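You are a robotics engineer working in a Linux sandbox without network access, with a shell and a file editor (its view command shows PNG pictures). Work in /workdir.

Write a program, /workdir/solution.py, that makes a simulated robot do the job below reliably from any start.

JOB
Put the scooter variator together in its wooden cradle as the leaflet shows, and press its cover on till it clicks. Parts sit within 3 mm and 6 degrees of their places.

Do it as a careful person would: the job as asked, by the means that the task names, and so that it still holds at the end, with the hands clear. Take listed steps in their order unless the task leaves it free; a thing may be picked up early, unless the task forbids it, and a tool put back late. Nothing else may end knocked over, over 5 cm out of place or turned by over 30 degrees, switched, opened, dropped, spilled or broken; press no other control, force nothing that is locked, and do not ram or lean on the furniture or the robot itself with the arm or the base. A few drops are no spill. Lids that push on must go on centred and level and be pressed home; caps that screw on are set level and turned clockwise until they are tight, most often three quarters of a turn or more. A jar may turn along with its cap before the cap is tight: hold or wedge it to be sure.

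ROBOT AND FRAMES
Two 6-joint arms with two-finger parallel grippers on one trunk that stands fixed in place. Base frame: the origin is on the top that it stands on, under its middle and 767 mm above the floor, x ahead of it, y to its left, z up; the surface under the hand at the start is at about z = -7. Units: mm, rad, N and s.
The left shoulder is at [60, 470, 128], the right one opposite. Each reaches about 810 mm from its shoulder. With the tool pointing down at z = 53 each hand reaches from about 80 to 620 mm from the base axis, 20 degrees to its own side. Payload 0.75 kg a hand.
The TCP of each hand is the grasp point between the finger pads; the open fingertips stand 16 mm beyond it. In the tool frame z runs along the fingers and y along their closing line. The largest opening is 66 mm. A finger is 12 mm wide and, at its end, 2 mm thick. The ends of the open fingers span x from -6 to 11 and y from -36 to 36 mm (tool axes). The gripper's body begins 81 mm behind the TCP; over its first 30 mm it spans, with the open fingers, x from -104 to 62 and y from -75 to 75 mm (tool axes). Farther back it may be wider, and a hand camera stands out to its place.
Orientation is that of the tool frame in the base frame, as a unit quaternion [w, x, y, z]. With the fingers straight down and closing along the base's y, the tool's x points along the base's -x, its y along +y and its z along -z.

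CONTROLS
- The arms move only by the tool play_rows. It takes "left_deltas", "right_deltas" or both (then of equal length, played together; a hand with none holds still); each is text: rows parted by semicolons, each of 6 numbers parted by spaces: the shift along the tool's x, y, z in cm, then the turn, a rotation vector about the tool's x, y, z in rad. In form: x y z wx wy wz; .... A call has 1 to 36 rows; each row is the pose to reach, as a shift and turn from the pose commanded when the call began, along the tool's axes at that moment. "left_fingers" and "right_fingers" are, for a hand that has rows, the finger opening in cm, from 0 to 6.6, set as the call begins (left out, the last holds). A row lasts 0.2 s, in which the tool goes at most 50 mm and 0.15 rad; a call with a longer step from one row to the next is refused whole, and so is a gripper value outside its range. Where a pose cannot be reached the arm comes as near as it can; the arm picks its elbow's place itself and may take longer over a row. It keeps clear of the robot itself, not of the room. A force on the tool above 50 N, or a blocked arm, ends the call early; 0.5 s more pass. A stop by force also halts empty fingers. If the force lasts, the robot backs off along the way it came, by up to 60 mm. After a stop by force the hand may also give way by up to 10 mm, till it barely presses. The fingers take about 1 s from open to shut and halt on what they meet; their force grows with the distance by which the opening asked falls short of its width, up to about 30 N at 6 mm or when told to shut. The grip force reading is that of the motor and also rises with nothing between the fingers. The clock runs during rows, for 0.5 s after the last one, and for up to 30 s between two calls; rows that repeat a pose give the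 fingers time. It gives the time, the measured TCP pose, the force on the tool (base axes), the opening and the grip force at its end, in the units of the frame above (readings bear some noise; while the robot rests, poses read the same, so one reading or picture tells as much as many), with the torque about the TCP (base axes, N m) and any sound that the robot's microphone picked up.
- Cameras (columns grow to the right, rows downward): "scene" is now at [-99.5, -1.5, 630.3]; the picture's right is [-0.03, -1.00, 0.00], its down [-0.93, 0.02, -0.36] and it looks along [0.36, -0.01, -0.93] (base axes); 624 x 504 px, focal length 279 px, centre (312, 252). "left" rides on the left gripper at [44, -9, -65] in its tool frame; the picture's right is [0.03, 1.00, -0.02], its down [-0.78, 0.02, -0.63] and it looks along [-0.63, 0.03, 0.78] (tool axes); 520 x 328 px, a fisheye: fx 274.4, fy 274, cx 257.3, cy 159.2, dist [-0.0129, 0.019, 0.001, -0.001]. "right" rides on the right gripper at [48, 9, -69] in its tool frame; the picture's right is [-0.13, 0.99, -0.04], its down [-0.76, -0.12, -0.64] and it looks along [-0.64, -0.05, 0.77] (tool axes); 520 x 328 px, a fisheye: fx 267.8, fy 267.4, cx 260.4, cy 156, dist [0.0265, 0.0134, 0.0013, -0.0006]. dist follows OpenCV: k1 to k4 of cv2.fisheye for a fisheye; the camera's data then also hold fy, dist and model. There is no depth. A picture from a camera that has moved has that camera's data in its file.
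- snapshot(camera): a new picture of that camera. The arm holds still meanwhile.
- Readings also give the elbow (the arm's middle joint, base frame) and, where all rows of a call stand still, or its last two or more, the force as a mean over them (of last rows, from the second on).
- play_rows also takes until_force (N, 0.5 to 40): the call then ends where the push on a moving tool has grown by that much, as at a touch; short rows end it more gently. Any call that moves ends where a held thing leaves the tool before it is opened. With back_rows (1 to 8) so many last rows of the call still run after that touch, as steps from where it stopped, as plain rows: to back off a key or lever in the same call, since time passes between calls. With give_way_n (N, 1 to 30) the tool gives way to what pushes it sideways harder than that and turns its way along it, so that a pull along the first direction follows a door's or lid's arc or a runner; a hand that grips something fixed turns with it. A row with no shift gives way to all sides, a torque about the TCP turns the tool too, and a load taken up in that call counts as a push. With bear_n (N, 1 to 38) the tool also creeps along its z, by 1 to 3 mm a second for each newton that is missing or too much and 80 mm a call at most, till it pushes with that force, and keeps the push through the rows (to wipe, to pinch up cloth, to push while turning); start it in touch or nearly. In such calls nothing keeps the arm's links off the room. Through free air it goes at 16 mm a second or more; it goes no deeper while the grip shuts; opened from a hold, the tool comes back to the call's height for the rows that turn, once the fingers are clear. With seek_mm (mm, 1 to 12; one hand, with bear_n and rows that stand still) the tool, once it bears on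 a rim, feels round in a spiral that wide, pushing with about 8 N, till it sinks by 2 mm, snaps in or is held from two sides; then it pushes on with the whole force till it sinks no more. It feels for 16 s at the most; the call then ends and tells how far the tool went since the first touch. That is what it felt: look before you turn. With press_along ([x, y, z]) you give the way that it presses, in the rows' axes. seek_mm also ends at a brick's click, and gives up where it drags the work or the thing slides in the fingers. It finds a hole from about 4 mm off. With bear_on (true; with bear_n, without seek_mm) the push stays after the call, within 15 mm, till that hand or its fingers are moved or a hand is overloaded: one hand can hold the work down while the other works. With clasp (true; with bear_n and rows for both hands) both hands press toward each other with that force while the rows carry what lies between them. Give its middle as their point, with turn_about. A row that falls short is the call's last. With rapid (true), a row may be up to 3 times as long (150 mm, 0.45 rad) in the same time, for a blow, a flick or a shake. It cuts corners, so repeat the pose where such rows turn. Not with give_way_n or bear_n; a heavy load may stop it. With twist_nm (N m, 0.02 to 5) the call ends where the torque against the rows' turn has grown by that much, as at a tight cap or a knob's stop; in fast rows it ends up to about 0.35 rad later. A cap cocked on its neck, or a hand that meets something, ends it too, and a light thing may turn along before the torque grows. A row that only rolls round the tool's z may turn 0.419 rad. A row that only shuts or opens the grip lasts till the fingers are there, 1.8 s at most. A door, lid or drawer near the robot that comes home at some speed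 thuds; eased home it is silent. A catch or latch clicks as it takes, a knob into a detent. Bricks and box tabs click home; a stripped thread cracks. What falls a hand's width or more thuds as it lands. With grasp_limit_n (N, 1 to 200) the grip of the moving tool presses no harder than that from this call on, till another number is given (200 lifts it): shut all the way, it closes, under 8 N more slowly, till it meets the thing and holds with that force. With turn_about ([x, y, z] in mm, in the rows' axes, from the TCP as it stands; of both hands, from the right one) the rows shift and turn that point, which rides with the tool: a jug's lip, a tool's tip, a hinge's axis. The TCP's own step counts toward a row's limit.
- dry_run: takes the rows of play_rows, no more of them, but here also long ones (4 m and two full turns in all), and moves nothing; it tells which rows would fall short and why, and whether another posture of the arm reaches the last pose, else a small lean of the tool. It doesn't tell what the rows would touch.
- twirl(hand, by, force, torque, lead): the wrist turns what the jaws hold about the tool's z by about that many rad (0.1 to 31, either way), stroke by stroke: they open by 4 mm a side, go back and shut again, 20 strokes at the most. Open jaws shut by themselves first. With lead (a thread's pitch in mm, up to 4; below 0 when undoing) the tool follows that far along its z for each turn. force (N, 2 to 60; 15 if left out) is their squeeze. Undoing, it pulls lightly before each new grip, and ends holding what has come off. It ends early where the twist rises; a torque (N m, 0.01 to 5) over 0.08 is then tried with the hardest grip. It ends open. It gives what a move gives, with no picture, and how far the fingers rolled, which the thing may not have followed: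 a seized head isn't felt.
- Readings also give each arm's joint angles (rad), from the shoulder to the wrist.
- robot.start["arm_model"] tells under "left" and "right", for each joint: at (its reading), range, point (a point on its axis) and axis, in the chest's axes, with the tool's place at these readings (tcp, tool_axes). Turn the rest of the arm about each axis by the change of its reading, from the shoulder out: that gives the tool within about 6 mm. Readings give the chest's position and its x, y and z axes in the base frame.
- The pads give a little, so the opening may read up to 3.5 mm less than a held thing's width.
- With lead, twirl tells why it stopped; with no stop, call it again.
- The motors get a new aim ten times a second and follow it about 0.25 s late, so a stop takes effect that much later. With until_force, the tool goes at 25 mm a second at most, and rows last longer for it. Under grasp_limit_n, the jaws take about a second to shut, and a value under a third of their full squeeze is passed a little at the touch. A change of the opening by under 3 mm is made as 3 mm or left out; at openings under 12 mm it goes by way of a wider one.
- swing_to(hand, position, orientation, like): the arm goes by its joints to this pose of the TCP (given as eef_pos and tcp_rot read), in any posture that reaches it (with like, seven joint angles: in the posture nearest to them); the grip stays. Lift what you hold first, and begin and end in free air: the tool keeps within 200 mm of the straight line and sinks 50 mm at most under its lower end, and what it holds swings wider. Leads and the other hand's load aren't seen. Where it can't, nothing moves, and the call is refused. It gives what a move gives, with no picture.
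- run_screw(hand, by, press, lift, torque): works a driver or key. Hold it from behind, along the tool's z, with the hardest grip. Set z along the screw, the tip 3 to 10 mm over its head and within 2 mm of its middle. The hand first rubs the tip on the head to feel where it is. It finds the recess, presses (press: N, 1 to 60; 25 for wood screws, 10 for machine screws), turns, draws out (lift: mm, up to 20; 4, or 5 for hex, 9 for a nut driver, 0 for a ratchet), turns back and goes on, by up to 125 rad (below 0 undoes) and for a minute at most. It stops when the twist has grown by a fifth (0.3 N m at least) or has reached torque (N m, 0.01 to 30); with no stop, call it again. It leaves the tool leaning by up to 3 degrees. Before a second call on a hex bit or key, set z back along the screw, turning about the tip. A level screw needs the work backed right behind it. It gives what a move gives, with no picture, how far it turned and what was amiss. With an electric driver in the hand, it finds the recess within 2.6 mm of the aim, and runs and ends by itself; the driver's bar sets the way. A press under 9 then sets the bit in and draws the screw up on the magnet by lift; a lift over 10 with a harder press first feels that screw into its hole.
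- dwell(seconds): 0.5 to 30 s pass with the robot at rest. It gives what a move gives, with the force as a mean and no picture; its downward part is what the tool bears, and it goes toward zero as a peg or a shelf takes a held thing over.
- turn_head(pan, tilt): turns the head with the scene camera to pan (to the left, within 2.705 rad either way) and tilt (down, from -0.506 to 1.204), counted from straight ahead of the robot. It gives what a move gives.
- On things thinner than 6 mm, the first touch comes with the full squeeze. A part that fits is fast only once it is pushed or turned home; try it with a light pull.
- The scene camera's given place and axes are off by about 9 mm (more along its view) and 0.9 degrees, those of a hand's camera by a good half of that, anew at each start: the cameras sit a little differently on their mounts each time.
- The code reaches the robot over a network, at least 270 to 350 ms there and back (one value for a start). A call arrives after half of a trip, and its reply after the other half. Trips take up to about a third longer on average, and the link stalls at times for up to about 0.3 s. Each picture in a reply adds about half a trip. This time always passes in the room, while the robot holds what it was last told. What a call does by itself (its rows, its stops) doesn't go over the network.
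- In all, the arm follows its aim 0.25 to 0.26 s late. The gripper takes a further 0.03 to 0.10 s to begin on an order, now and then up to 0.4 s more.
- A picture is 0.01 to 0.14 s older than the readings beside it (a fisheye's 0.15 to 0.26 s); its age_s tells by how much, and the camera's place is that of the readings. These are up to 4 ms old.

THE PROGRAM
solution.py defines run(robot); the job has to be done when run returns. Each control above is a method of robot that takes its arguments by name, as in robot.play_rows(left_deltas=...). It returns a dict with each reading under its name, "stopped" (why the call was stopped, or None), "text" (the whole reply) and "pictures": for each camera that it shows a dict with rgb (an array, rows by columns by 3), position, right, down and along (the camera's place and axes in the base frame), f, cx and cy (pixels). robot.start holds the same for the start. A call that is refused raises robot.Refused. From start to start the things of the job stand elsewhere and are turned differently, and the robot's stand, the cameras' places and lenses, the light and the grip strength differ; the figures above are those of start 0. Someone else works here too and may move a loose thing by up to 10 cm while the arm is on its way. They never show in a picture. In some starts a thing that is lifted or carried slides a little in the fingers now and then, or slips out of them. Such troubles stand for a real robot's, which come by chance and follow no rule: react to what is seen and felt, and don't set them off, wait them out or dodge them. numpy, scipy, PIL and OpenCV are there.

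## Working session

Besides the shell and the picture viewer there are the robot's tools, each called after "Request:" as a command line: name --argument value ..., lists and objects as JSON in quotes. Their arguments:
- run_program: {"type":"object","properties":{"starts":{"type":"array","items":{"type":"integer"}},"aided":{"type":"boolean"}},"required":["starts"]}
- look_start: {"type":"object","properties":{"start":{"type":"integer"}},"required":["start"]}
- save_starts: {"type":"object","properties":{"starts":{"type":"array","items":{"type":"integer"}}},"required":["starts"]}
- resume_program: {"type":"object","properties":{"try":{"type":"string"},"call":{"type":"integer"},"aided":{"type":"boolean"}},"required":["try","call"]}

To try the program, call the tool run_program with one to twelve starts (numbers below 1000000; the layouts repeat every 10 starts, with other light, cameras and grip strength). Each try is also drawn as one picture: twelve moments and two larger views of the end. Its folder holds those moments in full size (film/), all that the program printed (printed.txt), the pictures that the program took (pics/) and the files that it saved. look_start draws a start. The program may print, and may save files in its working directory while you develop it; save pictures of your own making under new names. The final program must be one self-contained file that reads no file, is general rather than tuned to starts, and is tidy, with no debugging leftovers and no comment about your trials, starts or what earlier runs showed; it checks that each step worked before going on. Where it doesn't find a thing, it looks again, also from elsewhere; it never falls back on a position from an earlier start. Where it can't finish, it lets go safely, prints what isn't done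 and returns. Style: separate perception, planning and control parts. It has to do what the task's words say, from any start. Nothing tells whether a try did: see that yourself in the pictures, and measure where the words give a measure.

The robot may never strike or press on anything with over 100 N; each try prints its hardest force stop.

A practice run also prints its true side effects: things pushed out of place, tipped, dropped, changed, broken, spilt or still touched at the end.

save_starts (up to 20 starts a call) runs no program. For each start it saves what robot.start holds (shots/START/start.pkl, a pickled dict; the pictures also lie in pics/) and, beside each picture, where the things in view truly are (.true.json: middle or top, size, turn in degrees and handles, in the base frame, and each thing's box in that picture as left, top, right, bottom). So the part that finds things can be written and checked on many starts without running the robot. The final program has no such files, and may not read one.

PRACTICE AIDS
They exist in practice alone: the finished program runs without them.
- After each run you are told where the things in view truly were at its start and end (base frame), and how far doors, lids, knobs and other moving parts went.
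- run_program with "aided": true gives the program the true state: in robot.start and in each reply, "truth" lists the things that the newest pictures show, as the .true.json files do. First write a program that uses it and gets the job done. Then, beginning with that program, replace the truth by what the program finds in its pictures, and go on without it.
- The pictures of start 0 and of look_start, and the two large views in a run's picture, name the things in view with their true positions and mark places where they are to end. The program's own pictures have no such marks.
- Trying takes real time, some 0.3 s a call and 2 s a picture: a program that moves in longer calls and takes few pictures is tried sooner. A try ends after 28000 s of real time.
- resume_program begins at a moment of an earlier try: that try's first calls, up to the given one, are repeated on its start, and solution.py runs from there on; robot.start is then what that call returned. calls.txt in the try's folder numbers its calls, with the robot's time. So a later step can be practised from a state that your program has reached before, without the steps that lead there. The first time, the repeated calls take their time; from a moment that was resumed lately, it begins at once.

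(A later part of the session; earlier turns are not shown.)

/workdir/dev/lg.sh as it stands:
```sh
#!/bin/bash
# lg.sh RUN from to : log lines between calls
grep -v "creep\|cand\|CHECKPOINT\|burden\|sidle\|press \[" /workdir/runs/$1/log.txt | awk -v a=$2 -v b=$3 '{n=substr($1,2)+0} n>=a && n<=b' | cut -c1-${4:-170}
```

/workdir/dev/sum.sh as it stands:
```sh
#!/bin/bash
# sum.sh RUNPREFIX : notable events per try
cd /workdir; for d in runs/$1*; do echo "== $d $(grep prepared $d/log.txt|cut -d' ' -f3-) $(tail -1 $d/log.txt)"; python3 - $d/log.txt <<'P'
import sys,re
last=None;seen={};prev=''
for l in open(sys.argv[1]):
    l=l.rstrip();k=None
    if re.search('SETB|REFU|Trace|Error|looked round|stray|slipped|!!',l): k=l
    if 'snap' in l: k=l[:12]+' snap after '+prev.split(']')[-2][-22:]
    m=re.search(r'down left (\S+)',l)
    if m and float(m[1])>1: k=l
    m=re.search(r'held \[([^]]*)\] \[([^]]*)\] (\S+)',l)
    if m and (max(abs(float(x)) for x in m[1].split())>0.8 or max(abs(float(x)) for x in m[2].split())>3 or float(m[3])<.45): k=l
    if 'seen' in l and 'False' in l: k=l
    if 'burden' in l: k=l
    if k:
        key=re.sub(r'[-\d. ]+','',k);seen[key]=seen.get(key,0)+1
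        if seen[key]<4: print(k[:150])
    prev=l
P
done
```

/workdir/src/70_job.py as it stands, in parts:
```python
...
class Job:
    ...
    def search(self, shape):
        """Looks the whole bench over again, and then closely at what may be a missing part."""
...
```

Request:
run_program --starts '[111,112,113,114,115,116,117,118,119,120]'

```text
start 111: the program ran to its end; ended at 1112 s after 642 calls; force stops 0; side effects: none; picture: runs/041_start111/film.png
truly, at the start (base frame, mm): yellow roller middle [209.0, 223.0, 19.0], turned -156.0 degrees; yellow roller middle [194.0, 185.0, 19.0], turned -173.0 degrees; yellow roller middle [220.0, 129.0, 19.0], turned -7.0 degrees; yellow roller middle [245.0, 239.0, 19.0], turned 10.0 degrees; yellow roller middle [155.0, 271.0, 19.0], turned 171.0 degrees; yellow roller middle [277.0, 136.0, 19.0], turned 173.0 degrees; ramp plate middle [238.0, -76.0, 25.0], turned -49.0 degrees; slide piece middle [153.0, -24.0, 5.0], turned 54.0 degrees; slide piece middle [158.0, 144.0, 17.0], turned -56.0 degrees; slide piece middle [272.0, 186.0, 17.0], turned 29.0 degrees; variator cover middle [332.0, -135.0, 24.0], turned 160.0 degrees; variator pulley middle [270.0, 32.0, 31.0], turned -83.0 degrees; blue parts board middle [270.0, 32.0, 11.0], turned -83.0 degrees; variator leaflet middle [490.0, 48.0, 136.0], turned -83.0 degrees; rag middle [294.0, -403.0, 17.0], its own corners [[288.0, -393.0, 9.0], [322.0, -415.0, 0.0], [451.0, -370.0, 0.0], [222.0, -331.0, 5.0]], 45% lying open
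truly, at the end (base frame, mm): ramp plate middle [270.0, 32.0, 47.0], turned -83.0 degrees; slide piece middle [292.0, 2.0, 44.0], turned -53.0 degrees; variator cover middle [270.0, 32.0, 50.0], turned -132.0 degrees; rag middle [294.0, -403.0, 17.0], its own corners [[288.0, -393.0, 9.0], [322.0, -415.0, 0.0], [451.0, -370.0, 0.0], [222.0, -331.0, 5.0]], 45% lying open
The variator is together, and its cover has clicked.

start 112: the program ran to its end; ended at 922 s after 518 calls; force stops 0; side effects: none; picture: runs/041_start112/film.png
truly, at the start (base frame, mm): yellow roller middle [183.0, 130.0, 11.0], turned -169.0 degrees; yellow roller middle [160.0, 15.0, 11.0], turned -84.0 degrees; yellow roller middle [310.0, -87.0, 11.0], turned 121.0 degrees; yellow roller middle [204.0, 224.0, 11.0], turned -8.0 degrees; yellow roller middle [208.0, 172.0, 11.0], turned 177.0 degrees; yellow roller middle [263.0, 127.0, 11.0], turned 109.0 degrees; ramp plate middle [224.0, -84.0, 17.0], turned -139.0 degrees; slide piece middle [177.0, 177.0, 9.0], turned -178.0 degrees; slide piece middle [147.0, 229.0, 9.0], turned -51.0 degrees; slide piece middle [115.0, 174.0, -2.0], turned 29.0 degrees; variator cover middle [300.0, -172.0, 16.0], turned 74.0 degrees; variator leaflet middle [473.0, 36.0, 128.0], turned -84.0 degrees; variator pulley middle [253.0, 21.0, 23.0], turned -84.0 degrees; blue parts board middle [253.0, 22.0, 3.0], turned -84.0 degrees; rag middle [273.0, -414.0, 9.0], its own corners [[267.0, -404.0, 0.0], [301.0, -426.0, -9.0], [431.0, -382.0, -8.0], [202.0, -341.0, -4.0]], 45% lying open
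truly, at the end (base frame, mm): ramp plate middle [253.0, 23.0, 39.0], turned 156.0 degrees; slide piece middle [215.0, 19.0, 36.0], turned -174.0 degrees; slide piece middle [268.0, 57.0, 37.0], turned 66.0 degrees; slide piece middle [275.0, -8.0, 36.0], turned -54.0 degrees; variator cover middle [253.0, 22.0, 43.0], turned 168.0 degrees; rag middle [273.0, -414.0, 9.0], its own corners [[267.0, -404.0, 0.0], [301.0, -426.0, -9.0], [431.0, -382.0, -8.0], [202.0, -341.0, -4.0]], 45% lying open
The variator is together, and its cover has clicked.

start 113: the program ran to its end; ended at 1344 s after 768 calls; force stops 0; side effects: none; picture: runs/041_start113/film.png
truly, at the start (base frame, mm): yellow roller middle [188.0, 245.0, 19.0], turned -160.0 degrees; yellow roller middle [197.0, 193.0, 19.0], turned 176.0 degrees; yellow roller middle [238.0, 145.0, 19.0], turned -2.0 degrees; yellow roller middle [272.0, 247.0, 19.0], turned -180.0 degrees; yellow roller middle [275.0, 197.0, 19.0], turned 0.0 degrees; yellow roller middle [298.0, 148.0, 19.0], turned -163.0 degrees; ramp plate middle [242.0, -90.0, 26.0], turned 9.0 degrees; slide piece middle [122.0, 304.0, 5.0], turned 44.0 degrees; slide piece middle [194.0, 316.0, 5.0], turned -167.0 degrees; slide piece middle [394.0, 329.0, 4.0], turned -95.0 degrees; variator cover middle [365.0, -163.0, 25.0], turned 93.0 degrees; variator leaflet middle [507.0, 33.0, 132.0], turned -86.0 degrees; variator pulley middle [287.0, 28.0, 32.0], turned -86.0 degrees; blue parts board middle [287.0, 28.0, 11.0], turned -86.0 degrees; rag middle [288.0, -408.0, 16.0], its own corners [[283.0, -397.0, 7.0], [316.0, -421.0, -2.0], [447.0, -383.0, -1.0], [220.0, -332.0, 3.0]], 45% lying open
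truly, at the end (base frame, mm): ramp plate middle [287.0, 28.0, 48.0], turned 34.0 degrees; slide piece middle [309.0, -5.0, 46.0], turned -57.0 degrees; slide piece middle [248.0, 25.0, 46.0], turned -176.0 degrees; slide piece middle [304.0, 63.0, 45.0], turned 64.0 degrees; variator cover middle [287.0, 27.0, 52.0], turned 48.0 degrees; rag middle [288.0, -408.0, 16.0], its own corners [[283.0, -397.0, 7.0], [316.0, -421.0, -2.0], [447.0, -383.0, -1.0], [220.0, -332.0, 3.0]], 45% lying open
The variator is together, and its cover has clicked.

start 114: the program ran to its end; ended at 920 s after 537 calls; force stops 0; side effects: none; picture: runs/041_start114/film.png
truly, at the start (base frame, mm): yellow roller middle [227.0, 199.0, 12.0], turned 96.0 degrees; yellow roller middle [190.0, 187.0, 12.0], turned -168.0 degrees; yellow roller middle [174.0, 144.0, 12.0], turned -174.0 degrees; yellow roller middle [223.0, 237.0, 12.0], turned 7.0 degrees; yellow roller middle [323.0, 178.0, 12.0], turned -124.0 degrees; yellow roller middle [232.0, 150.0, 12.0], turned -171.0 degrees; ramp plate middle [208.0, -80.0, 19.0], turned 60.0 degrees; slide piece middle [56.0, 208.0, -2.0], turned -63.0 degrees; slide piece middle [164.0, 241.0, 11.0], turned 97.0 degrees; slide piece middle [130.0, 183.0, 11.0], turned 174.0 degrees; variator cover middle [325.0, -142.0, 18.0], turned -64.0 degrees; rag middle [265.0, -401.0, 10.0], its own corners [[259.0, -391.0, 1.0], [292.0, -414.0, -8.0], [422.0, -370.0, -7.0], [193.0, -328.0, -3.0]], 45% lying open; variator leaflet middle [477.0, 38.0, 122.0], turned -84.0 degrees; variator pulley middle [245.0, 34.0, 25.0], turned -84.0 degrees; blue parts board middle [245.0, 34.0, 4.0], turned -84.0 degrees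; drive plate middle [608.0, -275.0, 9.0], turned -50.0 degrees
truly, at the end (base frame, mm): ramp plate middle [245.0, 35.0, 41.0], turned 155.0 degrees; slide piece middle [267.0, 4.0, 38.0], turned -56.0 degrees; slide piece middle [261.0, 69.0, 38.0], turned 65.0 degrees; slide piece middle [207.0, 32.0, 38.0], turned -175.0 degrees; variator cover middle [245.0, 35.0, 44.0], turned -177.0 degrees; rag middle [265.0, -401.0, 10.0], its own corners [[259.0, -391.0, 1.0], [292.0, -414.0, -8.0], [422.0, -370.0, -7.0], [193.0, -328.0, -3.0]], 45% lying open; drive plate middle [608.0, -275.0, 9.0], turned -50.0 degrees
The variator is together, and its cover has clicked.

start 115: the program ran to its end; ended at 1126 s after 617 calls; force stops 0; side effects: none; picture: runs/041_start115/film.png
truly, at the start (base frame, mm): yellow roller middle [203.0, 114.0, 14.0], turned 73.0 degrees; yellow roller middle [230.0, 217.0, 14.0], turned 1.0 degrees; yellow roller middle [231.0, 168.0, 14.0], turned 1.0 degrees; yellow roller middle [290.0, 169.0, 14.0], turned -89.0 degrees; yellow roller middle [228.0, 266.0, 14.0], turned -1.0 degrees; yellow roller middle [202.0, 44.0, 14.0], turned -103.0 degrees; ramp plate middle [249.0, -97.0, 21.0], turned 78.0 degrees; slide piece middle [289.0, 218.0, 12.0], turned 109.0 degrees; slide piece middle [378.0, 256.0, 12.0], turned 131.0 degrees; slide piece middle [287.0, 259.0, 12.0], turned -98.0 degrees; variator cover middle [355.0, -159.0, 20.0], turned -80.0 degrees; variator pulley middle [292.0, 52.0, 27.0], turned -89.0 degrees; blue parts board middle [292.0, 52.0, 6.0], turned -89.0 degrees; variator leaflet middle [527.0, 49.0, 116.0], turned -87.0 degrees; rag middle [275.0, -384.0, 12.0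], its own corners [[270.0, -373.0, 3.0], [302.0, -399.0, -6.0], [435.0, -366.0, -5.0], [210.0, -305.0, -1.0]], 45% lying open
truly, at the end (base frame, mm): ramp plate middle [290.0, 52.0, 43.0], turned 154.0 degrees; variator cover middle [291.0, 52.0, 46.0], turned -31.0 degrees; rag middle [275.0, -384.0, 12.0], its own corners [[270.0, -373.0, 3.0], [302.0, -399.0, -6.0], [435.0, -366.0, -5.0], [210.0, -305.0, -1.0]], 45% lying open
The variator is together, and its cover has clicked.

start 116: the program ran to its end; ended at 1136 s after 715 calls; force stops 0; side effects: none; picture: runs/041_start116/film.png
truly, at the start (base frame, mm): yellow roller middle [167.0, 275.0, 16.0], turned -140.0 degrees; yellow roller middle [234.0, 255.0, 16.0], turned -8.0 degrees; yellow roller middle [219.0, 207.0, 16.0], turned -85.0 degrees; yellow roller middle [269.0, 296.0, 16.0], turned 175.0 degrees; yellow roller middle [293.0, 255.0, 16.0], turned -169.0 degrees; yellow roller middle [235.0, 341.0, 16.0], turned -68.0 degrees; ramp plate middle [263.0, -31.0, 23.0], turned -21.0 degrees; slide piece middle [277.0, 213.0, 14.0], turned 173.0 degrees; slide piece middle [211.0, 304.0, 14.0], turned 173.0 degrees; slide piece middle [370.0, 8.0, 14.0], turned -23.0 degrees; variator cover middle [365.0, -69.0, 22.0], turned 85.0 degrees; rag middle [297.0, -339.0, 14.0], its own corners [[291.0, -329.0, 5.0], [325.0, -352.0, -4.0], [455.0, -311.0, -3.0], [227.0, -264.0, 1.0]], 45% lying open; variator pulley middle [287.0, 97.0, 29.0], turned -85.0 degrees; blue parts board middle [287.0, 97.0, 8.0], turned -85.0 degrees; variator leaflet middle [512.0, 96.0, 125.0], turned -85.0 degrees; drive plate middle [669.0, -198.0, 14.0], turned -77.0 degrees
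truly, at the end (base frame, mm): ramp plate middle [285.0, 99.0, 44.0], turned -84.0 degrees; variator cover middle [285.0, 99.0, 48.0], turned 1.0 degrees; rag middle [297.0, -339.0, 14.0], its own corners [[291.0, -329.0, 5.0], [325.0, -352.0, -4.0], [455.0, -311.0, -3.0], [227.0, -264.0, 1.0]], 45% lying open; variator pulley middle [285.0, 99.0, 29.0], turned -84.0 degrees; blue parts board middle [285.0, 99.0, 8.0], turned -85.0 degrees; variator leaflet middle [512.0, 96.0, 125.0], turned -85.0 degrees
The variator is together, and its cover has clicked.

start 117: the program ran to its end; ended at 1179 s after 585 calls; force stops 0; side effects: none; picture: runs/041_start117/film.png
truly, at the start (base frame, mm): yellow roller middle [203.0, 176.0, 13.0], turned 96.0 degrees; yellow roller middle [347.0, 271.0, 13.0], turned 113.0 degrees; yellow roller middle [209.0, 127.0, 13.0], turned -175.0 degrees; yellow roller middle [158.0, 254.0, 13.0], turned 146.0 degrees; yellow roller middle [261.0, 183.0, 13.0], turned 98.0 degrees; yellow roller middle [267.0, 134.0, 13.0], turned 4.0 degrees; ramp plate middle [252.0, -115.0, 20.0], turned -98.0 degrees; slide piece middle [363.0, 322.0, 0.0], turned -46.0 degrees; slide piece middle [233.0, 239.0, 12.0], turned 162.0 degrees; slide piece middle [197.0, 223.0, 12.0], turned -173.0 degrees; variator cover middle [355.0, -181.0, 19.0], turned -77.0 degrees; variator pulley middle [281.0, 19.0, 26.0], turned -83.0 degrees; variator leaflet middle [508.0, 39.0, 125.0], turned -82.0 degrees; blue parts board middle [281.0, 19.0, 6.0], turned -83.0 degrees; cylinder head middle [691.0, 205.0, 44.0], turned -112.0 degrees; rag middle [306.0, -417.0, 11.0], its own corners [[300.0, -406.0, 3.0], [334.0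, -428.0, -6.0], [463.0, -383.0, -6.0], [233.0, -344.0, -1.0]], 45% lying open
truly, at the end (base frame, mm): ramp plate middle [278.0, 22.0, 42.0], turned 38.0 degrees; slide piece middle [241.0, 17.0, 40.0], turned -172.0 degrees; slide piece middle [292.0, 57.0, 40.0], turned 66.0 degrees; slide piece middle [301.0, -8.0, 39.0], turned -53.0 degrees; variator cover middle [278.0, 22.0, 46.0], turned 95.0 degrees; rag middle [306.0, -417.0, 11.0], its own corners [[300.0, -406.0, 3.0], [334.0, -428.0, -6.0], [463.0, -383.0, -6.0], [233.0, -344.0, -1.0]], 45% lying open
The variator is together, and its cover has clicked.

start 118: the program ran to its end; ended at 943 s after 510 calls; force stops 0; side effects: none; picture: runs/041_start118/film.png
truly, at the start (base frame, mm): yellow roller middle [149.0, 246.0, 14.0], turned -137.0 degrees; yellow roller middle [184.0, 202.0, 14.0], turned -83.0 degrees; yellow roller middle [189.0, 155.0, 14.0], turned -173.0 degrees; yellow roller middle [212.0, 267.0, 14.0], turned 172.0 degrees; yellow roller middle [221.0, 204.0, 14.0], turned 175.0 degrees; yellow roller middle [247.0, 161.0, 14.0], turned 11.0 degrees; ramp plate middle [225.0, -71.0, 21.0], turned -99.0 degrees; slide piece middle [178.0, 271.0, 12.0], turned 179.0 degrees; slide piece middle [256.0, 334.0, 1.0], turned -105.0 degrees; slide piece middle [349.0, 41.0, 12.0], turned 105.0 degrees; variator cover middle [342.0, -157.0, 20.0], turned 9.0 degrees; rag middle [283.0, -389.0, 12.0], its own corners [[277.0, -379.0, 3.0], [311.0, -401.0, -6.0], [440.0, -356.0, -5.0], [211.0, -316.0, -1.0]], 45% lying open; drive plate middle [647.0, -282.0, 12.0], turned -69.0 degrees; variator leaflet middle [487.0, 53.0, 117.0], turned -84.0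 degrees
truly, at the end (base frame, mm): ramp plate middle [260.0, 46.0, 42.0], turned 37.0 degrees; variator cover middle [260.0, 46.0, 46.0], turned -118.0 degrees; rag middle [283.0, -389.0, 12.0], its own corners [[277.0, -379.0, 3.0], [311.0, -401.0, -6.0], [440.0, -356.0, -5.0], [211.0, -316.0, -1.0]], 45% lying open
The variator is together, and its cover has clicked.

start 119: the program ran to its end; ended at 900 s after 523 calls; force stops 0; side effects: none; picture: runs/041_start119/film.png
truly, at the start (base frame, mm): yellow roller middle [175.0, 219.0, 14.0], turned -176.0 degrees; yellow roller middle [181.0, 170.0, 14.0], turned 5.0 degrees; yellow roller middle [322.0, -110.0, 14.0], turned -131.0 degrees; yellow roller middle [234.0, 226.0, 14.0], turned -173.0 degrees; yellow roller middle [239.0, 177.0, 14.0], turned 4.0 degrees; yellow roller middle [225.0, 118.0, 14.0], turned 77.0 degrees; ramp plate middle [234.0, -107.0, 21.0], turned -65.0 degrees; slide piece middle [290.0, 105.0, 13.0], turned -36.0 degrees; slide piece middle [117.0, 65.0, 1.0], turned -98.0 degrees; slide piece middle [186.0, 128.0, 13.0], turned -79.0 degrees; variator cover middle [323.0, -201.0, 20.0], turned 7.0 degrees; variator leaflet middle [479.0, 62.0, 131.0], turned -83.0 degrees; variator pulley middle [259.0, 12.0, 27.0], turned -83.0 degrees; blue parts board middle [259.0, 12.0, 6.0], turned -83.0 degrees; rag middle [284.0, -423.0, 12.0], its own corners [[278.0, -413.0, 3.0], [312.0, -435.0, -6.0], [441.0, -390.0, -5.0], [212.0, -351.0, -1.0]], 45% lying open; drive plate middle [673.0, -316.0, 11.0], turned -54.0 degrees
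truly, at the end (base frame, mm): ramp plate middle [259.0, 12.0, 43.0], turned 36.0 degrees; slide piece middle [221.0, 8.0, 40.0], turned -174.0 degrees; slide piece middle [282.0, -19.0, 40.0], turned -54.0 degrees; slide piece middle [275.0, 47.0, 40.0], turned 67.0 degrees; variator cover middle [259.0, 12.0, 47.0], turned 58.0 degrees; rag middle [284.0, -423.0, 12.0], its own corners [[278.0, -413.0, 3.0], [312.0, -435.0, -6.0], [441.0, -390.0, -5.0], [212.0, -351.0, -1.0]], 45% lying open; drive plate middle [673.0, -316.0, 11.0], turned -54.0 degrees
The variator is together, and its cover has clicked.

start 120: the program ran to its end; ended at 1360 s after 762 calls; force stops 0; side effects: none; picture: runs/041_start120/film.png
truly, at the start (base frame, mm): yellow roller middle [248.0, 234.0, 13.0], turned 179.0 degrees; yellow roller middle [248.0, 169.0, 13.0], turned 179.0 degrees; yellow roller middle [247.0, 139.0, 13.0], turned 179.0 degrees; yellow roller middle [288.0, 228.0, 13.0], turned 176.0 degrees; yellow roller middle [377.0, 274.0, 13.0], turned 153.0 degrees; yellow roller middle [304.0, 138.0, 13.0], turned -1.0 degrees; ramp plate middle [251.0, -104.0, 20.0], turned 58.0 degrees; slide piece middle [176.0, 68.0, -1.0], turned 19.0 degrees; slide piece middle [329.0, 175.0, 11.0], turned -12.0 degrees; slide piece middle [174.0, 84.0, 0.0], turned 97.0 degrees; variator cover middle [334.0, -180.0, 19.0], turned -83.0 degrees; variator pulley middle [302.0, 24.0, 25.0], turned -91.0 degrees; blue parts board middle [302.0, 24.0, 5.0], turned -91.0 degrees; variator leaflet middle [523.0, 10.0, 131.0], turned -91.0 degrees; rag middle [268.0, -411.0, 11.0], its own corners [[264.0, -400.0, 3.0], [294.0, -427.0, -7.0],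 [428.0, -399.0, -6.0], [206.0, -329.0, -1.0]], 45% lying open
truly, at the end (base frame, mm): ramp plate middle [303.0, 24.0, 41.0], turned 29.0 degrees; variator cover middle [303.0, 23.0, 45.0], turned -98.0 degrees; rag middle [268.0, -411.0, 11.0], its own corners [[264.0, -400.0, 3.0], [294.0, -427.0, -7.0], [428.0, -399.0, -6.0], [206.0, -329.0, -1.0]], 45% lying open
The variator is together, and its cover has clicked.
```

```bash
cd /workdir && cp -r src runs/src_041; dev/sum.sh 041 | grep -v burden | cut -c1-135; cat > dev/seats.py <<'E'
import sys,re,glob
for d in sorted(glob.glob('/workdir/runs/%s*'%sys.argv[1])):
    last={};cur=[]
    for l in open(d+'/log.txt'):
        m=re.search(r'seen r (\S+) a (\S+) z (\S+) yaw (\S+) tilt (\S+)',l)
        if m: cur.append([float(x) for x in m.groups()])
        m=re.search(r'review (\d+)',l)
        if m: last[int(m[1])]=cur;cur=[]
    w=lambda a,p:abs((a+p/2)%p-p/2)
    R,P,S,C=[last.get(k,[[0]*5]) for k in (6,7,10,11)]
    print(d[-12:],'rollers',len(R),'r %.1f-%.1f yaw %.1f tilt %.1f'%(min(x[0] for x in R),max(x[0] for x in R),max(w(x[3]-30,60) for x in R),max(abs(x[4]) for x in R)),'| slides',len(S),'r %.1f-%.1f z %.1f yaw %.1f tilt %.1f'%(min(x[0] for x in S),max(x[0] for x in S),max(x[2] for x in S),max(w(x[3],120) for x in S),max(x[4] for x in S)),'| cover z %.1f tilt %.1f'%(C[0][2],C[0][4]))
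E
python3 dev/seats.py 041
```

```text
== runs/041_start111 prepared 11 scale 0.994 [642 1112] end; cpu 81
[79 176]   held [0.03 0.12 1.21] [-0.07 -0.    0.56] 0.92 pulley [0.05 0.34] -0.12 0.84
[245 442]   held [ 0.01 -0.07  2.72] [-0.13 -0.    0.4 ] 0.79 pulley [ 0.34 -0.27] 0.04 0.87
[459 823] !! play_rows None ["right hand out of reach, approached as far as the arm can: row 1 (row 1: the arm would meet the robot's b
[460 824] SETBACK the right arm stopped: a pose was out of reach
[461 825] !! play_rows None ["right hand out of reach, approached as far as the arm can: row 1 (row 1: the arm would meet the robot's b
[462 826] SETBACK the right arm stopped: a pose was out of reach
[463 827] !! play_rows None ["right hand out of reach, approached as far as the arm can: row 1 (row 1: the arm would meet the robot's b
[464 828] SETBACK the right arm stopped: a pose was out of reach
[558 980]   held [-0.13 -0.17  0.88] [ 0.3  -0.04  1.25] 0.75 pulley [ 0.36 -0.02] -1.71 0.88
[630 1086] ! snap after  [1.3, 4.7, 12.0
== runs/041_start112 prepared 11 scale 1.007 [518 922] end; cpu 63
[112 230]   held [-0.04 -0.05  1.34] [-0.04  0.    0.01] 0.93 pulley [-0.27  0.23] 0.03 0.81
[504 894] !! snap after  [-3.4, -6.4, 20.6
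== runs/041_start113 prepared 11 scale 1.045 [768 1344] end; cpu 120
[345 590]   held [-0.05  0.12  2.29] [-1.15  0.14 -0.3 ] 0.61 pulley [-0.01  0.01] 0.23 0.83
[414 693] SETBACK the slide piece is not where it was expected
[427 737]   looked round; missing 0
[513 892] SETBACK the slide piece is not where it was expected
[526 937]   looked round; missing 0
[704 1240]     seen r 0.18 a 104.2 z -0.75 yaw -0.2 tilt 4.9 0.84/792 False
[756 1317] ! snap after  [-1.1, -0.7, 5.0
== runs/041_start114 prepared 11 scale 1.020 [537 920] end; cpu 65
[79 168]   held [-0.07  0.34  3.02] [0.18 0.   0.81] 0.86 pulley [0.34 0.16] 0.11 0.88
[146 279]   held [-0.01  0.    2.49] [0.   0.   0.27] 0.93 pulley [0.07 0.04] -0.06 0.82
[179 331]   held [-0.09  0.1   2.69] [-0.19  0.    0.21] 0.89 pulley [-0.02 -0.3 ] -0.04 0.88
[525 895] !! snap after  [0.4, 0.3, 15.9
== runs/041_start115 prepared 11 scale 1.030 [617 1126] end; cpu 66
[544 998]     seen r 0.68 a -114.8 z -1.61 yaw 0.1 tilt 4.4 0.82/650 False
[563 1041]   held [ 0.11 -0.47  1.71] [0.87 0.17 0.02] 0.85 pulley [-6.  0.] 0.00 0.00
[604 1098] ! snap after  [-0.1, 0.8, 12.0
== runs/041_start116 prepared 11 scale 1.020 [715 1136] end; cpu 89
[111 220]   held [-0.08 -0.03  1.11] [-0.07  0.   -0.09] 0.91 pulley [0.03 0.57] 0.03 0.84
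[198 344] SETBACK the roller is no longer where it was
[212 379]   looked round; missing 0
[225 397]   held [-0.02 -0.07  1.21] [-0.1   0.   -0.09] 0.90 pulley [0.53 0.05] -0.10 0.87
[294 494] !! play_rows stopped in row 4 (left hand): the held thing left the tool; the commanded pose is now the measured one ['stopped
[295 495] SETBACK the left arm stopped: stopped in row 4 (left hand): the held thing left the tool; the commanded pose is now the measu
[303 509]   looked round; missing 0
[587 949]   held [-0.1  -0.06  3.99] [-0.64  1.2  -0.92] 0.76 pulley [-0.05  0.36] 0.15 0.80
[645 1033]     seen r 0.11 a 86.2 z -1.84 yaw -0.2 tilt 4.2 0.82/668 False
[701 1108] ! snap after  [-3.5, 6.8, 23.7
== runs/041_start117 prepared 11 scale 1.015 [585 1179] end; cpu 85
[145 260]   held [-0.08 -0.02  1.29] [-0.01  0.   -0.98] 0.90 pulley [-0.19  0.19] -0.00 0.83
[178 307]   held [-0.06 -0.26  2.05] [-0.5   0.01 -1.47] 0.83 pulley [ 0.13 -0.2 ] -0.05 0.86
[436 905] SETBACK the slide piece is not where it was expected
[449 949]   looked round; missing 0
[571 1151] ! snap after  [1.3, 2.4, 6.3
== runs/041_start118 prepared 11 scale 1.010 [510 942] end; cpu 61
[497 915] !! snap after  [-2.4, 4.6, 22.1
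== runs/041_start119 prepared 11 scale 1.026 [523 900] end; cpu 64
[80 173]   held [-0.16 -0.15  1.25] [-0.02  0.    0.41] 0.86 pulley [0.09 0.32] -0.06 0.77
[511 877] !! snap after  [2.0, 2.6, 6.0
== runs/041_start120 prepared 11 scale 0.998 [762 1360] end; cpu 118
[212 368]   held [-0.14 -0.05  0.82] [0.18 0.   0.27] 0.92 pulley [ 0.02 -0.22] -0.10 0.85
[350 593]   held [-1.84 -0.03  2.12] [0.15 0.13 0.01] 0.64 pulley [ 0.06 -0.01] 0.24 0.86
[444 753] !! play_rows None ['heard: thud']
[517 878] SETBACK the slide piece is not where it was expected
[530 921]   looked round; missing 1
[750 1333] ! snap after  [1.1, -1.8, 14.8
041_start111 rollers 6 r 24.3-25.3 yaw 2.8 tilt 1.9 | slides 3 r 37.2-37.8 z 3.2 yaw 2.7 tilt 0.8 | cover z -5.1 tilt 0.3
041_start112 rollers 6 r 24.2-25.2 yaw 2.1 tilt 1.8 | slides 3 r 37.3-37.9 z 3.4 yaw 0.7 tilt 0.4 | cover z -4.7 tilt 0.3
041_start113 rollers 6 r 24.1-24.8 yaw 2.4 tilt 1.3 | slides 1 r 0.2-0.2 z -0.8 yaw 0.2 tilt 4.9 | cover z -5.1 tilt 0.4
041_start114 rollers 6 r 24.2-25.0 yaw 0.7 tilt 1.6 | slides 3 r 37.1-37.5 z 3.4 yaw 0.9 tilt 0.7 | cover z -5.1 tilt 0.2
041_start115 rollers 6 r 24.1-25.5 yaw 1.5 tilt 1.8 | slides 1 r 0.7-0.7 z -1.6 yaw 0.1 tilt 4.4 | cover z -6.0 tilt 0.2
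041_start116 rollers 1 r 0.4-0.4 yaw 28.1 tilt 0.4 | slides 1 r 0.1-0.1 z -1.8 yaw 0.2 tilt 4.2 | cover z -5.5 tilt 0.3
041_start117 rollers 6 r 24.2-25.1 yaw 1.7 tilt 1.1 | slides 3 r 37.2-38.0 z 3.3 yaw 1.8 tilt 0.8 | cover z -5.0 tilt 0.1
041_start118 rollers 6 r 24.0-25.6 yaw 0.5 tilt 1.9 | slides 3 r 37.3-38.0 z 3.5 yaw 1.8 tilt 2.2 | cover z -5.1 tilt 0.2
041_start119 rollers 6 r 24.3-24.9 yaw 1.0 tilt 0.8 | slides 3 r 37.0-37.8 z 3.3 yaw 1.6 tilt 1.1 | cover z -5.2 tilt 0.2
041_start120 rollers 6 r 24.2-24.9 yaw 1.2 tilt 1.2 | slides 3 r 36.5-38.0 z 3.5 yaw 0.8 tilt 2.2 | cover z -4.7 tilt 0.4
```

View /workdir/runs/041_start116/film.png

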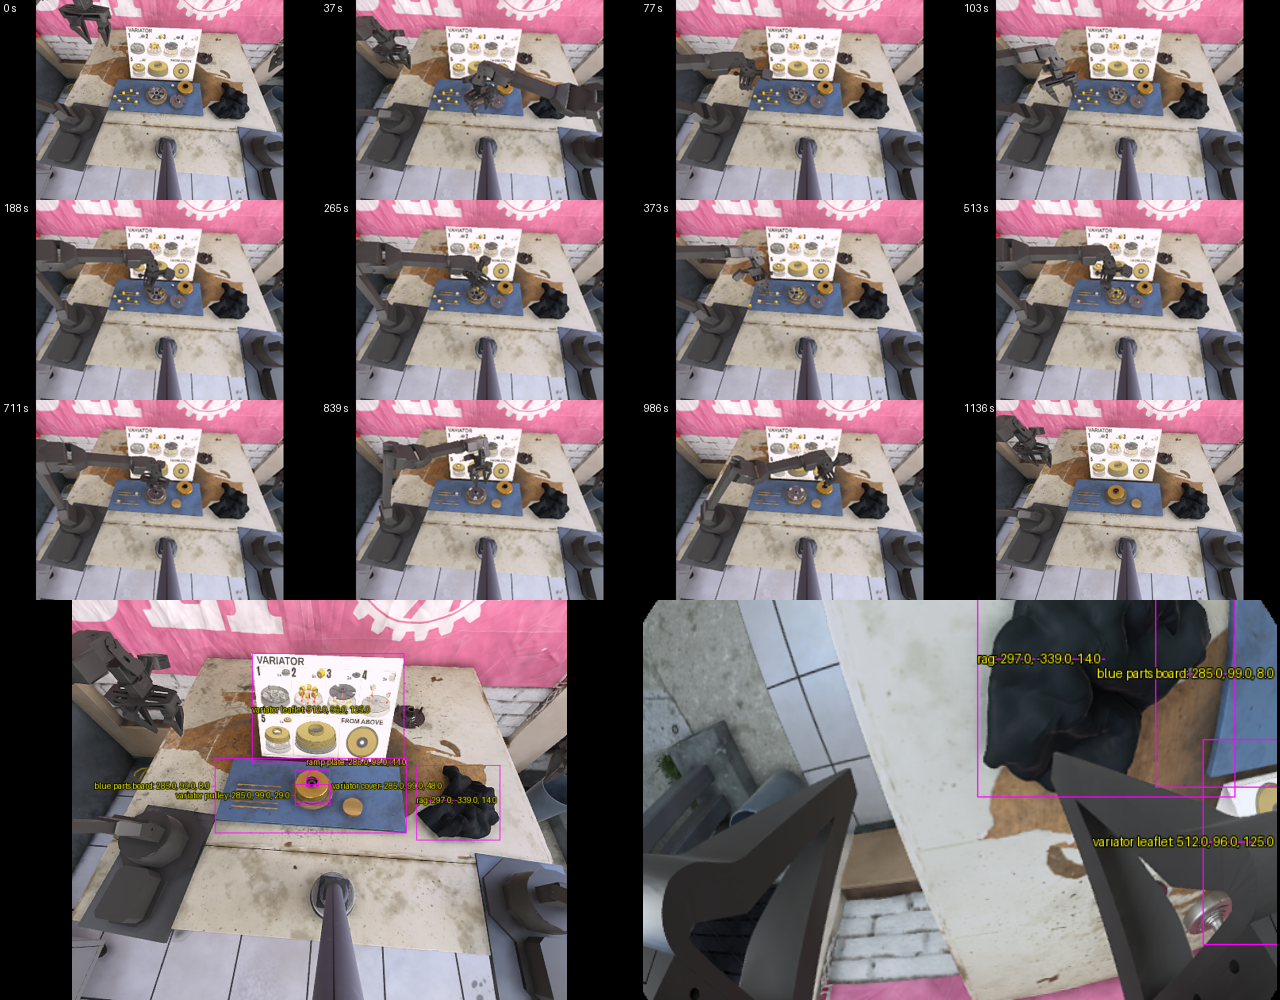

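```bash
cd /workdir && dev/lg.sh 041_start111 435 500 230 | grep -v "seen r\|track\|plate r\|review\|  off"; echo; dev/lg.sh 041_start120 425 640 170 | grep -v "seen r\|track\|plate r\|review\|  off"
```

```text
[447 796]   examined [-123.59  -42.42   -4.18] [1.   0.01 0.  ] 0.63
[447 796] turn slide piece [-123.59  -42.42   -4.18] right yaw -140 pitch 40 room 0.38 -> yaw -30 pitch -46 room 0.63 w 14.6/23.6 [ -70.52 -226.67    7.25] [0.07 0.   1.  ]
[450 812]   hover [-0.1  -0.04  0.63  1.19  0.01  0.  ] 0.70
[458 822]   grip -1.2 [0.29 0.53 0.61 0.01 0.04 0.02]
[459 823] !! play_rows None ["right hand out of reach, approached as far as the arm can: row 1 (row 1: the arm would meet the robot's body; short by 22.0 mm and 0.035 rad)"]
[460 824] SETBACK the right arm stopped: a pose was out of reach
[461 825] !! play_rows None ["right hand out of reach, approached as far as the arm can: row 1 (row 1: the arm would meet the robot's body; short by 12.0 mm and 0.017 rad)"]
[462 826] SETBACK the right arm stopped: a pose was out of reach
[463 827] !! play_rows None ["right hand out of reach, approached as far as the arm can: row 1 (row 1: the arm would meet the robot's body; short by 12.0 mm and 0.017 rad)"]
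[464 828] SETBACK the right arm stopped: a pose was out of reach
[472 838] !! play_rows None ["right hand out of reach, approached as far as the arm can: row 1 (row 1: the arm would meet the robot's body; short by 4.0 mm and 0.0 rad)"]
[473 839] SETBACK the right arm stopped: a pose was out of reach
[479 847] !! play_rows None ["right hand out of reach, approached as far as the arm can: row 1 (row 1: the arm would meet the robot's body; short by 5.0 mm and 0.0 rad)"]
[480 848] SETBACK the right arm stopped: a pose was out of reach
[485 855] !! play_rows None ["right hand out of reach, approached as far as the arm can: row 1 (row 1: the arm would meet the robot's body; short by 4.0 mm and 0.0 rad)"]
[486 856] SETBACK the right arm stopped: a pose was out of reach

[431 724]   examined [-83.4   68.27   7.79] [-1.   -0.   -0.01] 0.39
[431 724] turn slide piece [-83.4   68.27   7.79] left yaw -183 pitch 48 room 0.81 -> yaw 0 pitch -39 room 0.75 w 14.7/23.7 [-80.1   70.09   7.24] [-0.07 -0.    1.  ]
[433 735]   hover [ 0.13  0.16  0.24 -3.37 -0.01 -0.04] 0.38
[442 746]   grip -1.3 [-0.31  1.54 -0.05 -0.14 -0.01 -0.64]
[444 753] !! play_rows None ['heard: thud']
[460 782]   examined [-79.84  68.21   8.57] [-0. -0.  1.] 0.70
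[460 782] insert slide piece [-79.84  68.21   8.57] left yaw -181 pitch -0 room 0.78 -> yaw -121 pitch 0 room 0.68 w 14.7/23.7
[462 791]   hover [-0.15 -0.31 -0.11 -0.   -0.    0.45] 0.84
[470 801]   grip -1.3 [-0.36 -0.11  0.56  0.06  0.05  0.02]
[473 805]   held [-0.13 -0.03 -0.08] [ 0.04  0.2  -0.07] 0.57 pulley [0.16 0.33] 0.10 0.88
[484 818]   down left -0.5 r 37.72 a 0.7 z 2.95 yaw -0.0 tilt 0.2
[493 835] centre left yaw -61 pitch 0 room 0.61 -> yaw -61 pitch -0 room 0.61 w 26.2/35.2
[495 840]   hover [ 0.14  0.35  0.57  0.   -0.    0.43] 0.74
[503 850]   grip -0.8 [ 0.06  0.39  0.21 -0.04 -0.44 -0.06]
[517 878]   examined [-119.08   36.32   -2.18] [-0.01 -1.    0.01] 0.13
[517 878] SETBACK the slide piece is not where it was expected
[530 921]   looked round; missing 1
[600 1068]   examined [ 65.57 199.94   8.24] [-0.    1.   -0.01] 0.63
[600 1068] turn slide piece [ 65.57 199.94   8.24] left yaw 84 pitch 40 room 0.65 -> yaw -30 pitch -50 room 0.49 w 14.5/23.5 [-85.18  70.15   6.2 ] [1. 0. 0.]
[602 1076]   hover [ 0.11  0.02 -0.17  0.   -0.38  0.  ] 0.80
[609 1085]   grip -1.1 [-0.35 -0.78 -0.24  0.31  0.11  0.02]
[626 1118]   examined [-86.44  66.63   7.05] [ 1.  0. -0.] 0.71
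[626 1118] turn slide piece [-86.44  66.63   7.05] left yaw 57 pitch -40 room 0.53 -> yaw -180 pitch 46 room 0.82 w 14.7/23.7 [-85.18  70.15   7.24] [0.07 0.   1.  ]
[628 1126]   hover [-0.    0.43  0.12  0.49  0.   -0.  ] 0.80
[635 1134]   grip -1.3 [ 0.11 -0.3   0.57 -0.14 -0.34  0.04]
```

```bash
cd /workdir && dev/lg.sh 041_start113 365 560 190 | grep -v "seen r\|track\|plate r\|review\|  off\|hover"; echo; dev/lg.sh 041_start117 400 460 190 | grep -v "seen r\|track\|plate r\|review\|  off\|hover"; echo; dev/lg.sh 041_start116 280 350 150 | grep -v "track\|plate r\|review\|  off\|hover\|seen r 2"
```

```text
[365 616] centre left yaw -71 pitch 0 room 0.64 -> yaw -71 pitch 0 room 0.64 w 27.4/36.4
[400 658]   grip -0.6 [ 0.59  0.09  0.6  -0.18 -0.44 -0.26]
[414 693]   examined [119.78 274.97  -2.2 ] [0. 0. 1.] 0.05
[414 693] SETBACK the slide piece is not where it was expected
[427 737]   looked round; missing 0
[433 751]   examined [-140.34  274.1    -2.82] [-0.   -0.02 -1.  ] 0.52
[433 751] turn slide piece [-140.34  274.1    -2.82] left yaw -136 pitch 40 room 0.71 -> yaw -150 pitch -46 room 0.76 w 15.4/24.4 [-86.3   62.33   6.21] [-1.   -0.   -0.07]
[442 764]   grip -1.3 [-0.08  0.24  0.81 -0.04  0.06 -0.27]
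[458 792]   examined [-88.48  63.08   6.49] [-1.   -0.01  0.02] 0.71
[458 792] turn slide piece [-88.48  63.08   6.49] left yaw 31 pitch -24 room 0.79 -> yaw -270 pitch 49 room 0.67 w 15.4/24.4 [ 33.56 196.58   7.26] [-0.28 -0.    0.96]
[468 809]   grip -1.3 [ 0.54  0.58  0.78 -0.22  0.09 -0.2 ]
[486 839]   examined [ 35.4  209.52   6.97] [ 1.   -0.01  0.01] 0.69
[486 839] turn slide piece [ 35.4  209.52   6.97] left yaw -269 pitch 48 room 0.67 -> yaw -150 pitch -37 room 0.83 w 15.4/24.4 [-86.3   62.33   7.26] [ 0.07 -0.    1.  ]
[496 860]   grip -1.3 [-0.48 -1.29  0.58  0.06 -0.27 -0.21]
[513 892]   examined [-94.21  57.39   7.2 ] [1.   0.01 0.01] 0.25
[513 892] SETBACK the slide piece is not where it was expected
[526 937]   looked round; missing 0
[532 954]   examined [ 66.9  309.68  -4.38] [-1.   -0.01 -0.  ] 0.59
[532 954] turn slide piece [ 66.9  309.68  -4.38] left yaw -255 pitch 40 room 0.60 -> yaw 30 pitch -46 room 0.76 w 15.4/24.4 [ 33.56 139.04   7.26] [-0.07 -0.    1.  ]
[541 971]   grip -1.3 [-0.36  1.52  0.88 -0.15 -0.18 -0.2 ]
[559 1001]   examined [ 33.34 138.92   8.19] [-0.02 -0.    1.  ] 0.81
[559 1001] insert slide piece [ 33.34 138.92   8.19] left yaw 29 pitch 0 room 0.82 -> yaw 64 pitch -1 room 0.72 w 15.4/24.4

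[408 858]   grip -1.1 [ 0.92 -0.65  0.47  0.1   0.28  0.02]
[411 864]   held [ 0.03  0.06 -0.07] [-0.56 -0.39 -1.05] 0.54 pulley [0.22 0.21] 0.19 0.88
[421 874]   down left 0.1 r 37.92 a 0.6 z 3.59 yaw 0.2 tilt 0.2
[436 905]   examined [-57.79 215.01   8.45] [ 0.01 -1.    0.01] 0.24
[436 905] SETBACK the slide piece is not where it was expected
[449 949]   looked round; missing 0
[455 961]   examined [-58.03 223.02   8.52] [ 0.01  1.   -0.01] 0.69
[455 961] turn slide piece [-58.03 223.02   8.52] left yaw -82 pitch -32 room 0.20 -> yaw -210 pitch 49 room 0.56 w 12.6/21.6 [-83.93  69.12   7.25] [0.   0.17 0.98]

[282 475] insert ramp plate [ -34.62 -123.04   10.66] left yaw -215 pitch 8 room 0.59 -> yaw -39 pitch 8 room 0.77 w 26.7/35.7
[292 490]   grip -0.4 [-0.02 -0.18  1.43  0.14  0.06 -0.14]
[294 494] !! play_rows stopped in row 4 (left hand): the held thing left the tool; the commanded pose is now the measured one ['stopped in row 4 (left
[295 495] SETBACK the left arm stopped: stopped in row 4 (left hand): the held thing left the tool; the commanded pose is now the measured one
[303 509]   looked round; missing 0
[309 521]     seen r 0.36 a -72.7 z 0.74 yaw -1.9 tilt 0.4 0.37/130 True
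[309 521] insert ramp plate [ -34.45 -121.11   10.05] left yaw -67 pitch -8 room 0.59 -> yaw -129 pitch -8 room 0.83 w 26.7/35.7
[318 538]   grip -0.4 [-0.19 -0.31  1.51 -0.1   0.05 -0.05]
[321 544]   held [-0.55 -0.05  0.32] [0.15 0.07 0.31] 0.64 pulley [-0.16 -0.18] -0.35 0.50
[332 556]   down left 0.5 r 0.85 a -112.9 z 0.44 yaw -119.4 tilt 0.3
[341 570]     seen r 0.75 a -95.2 z -0.03 yaw 1.0 tilt 0.9 0.81/899 True
[341 570] centre left yaw 67 pitch 0 room 0.80 -> yaw 67 pitch -0 room 0.80 w 26.7/35.7
[350 586]   grip -0.4 [-0.56 -0.26  0.56  0.03 -0.03 -0.12]
```

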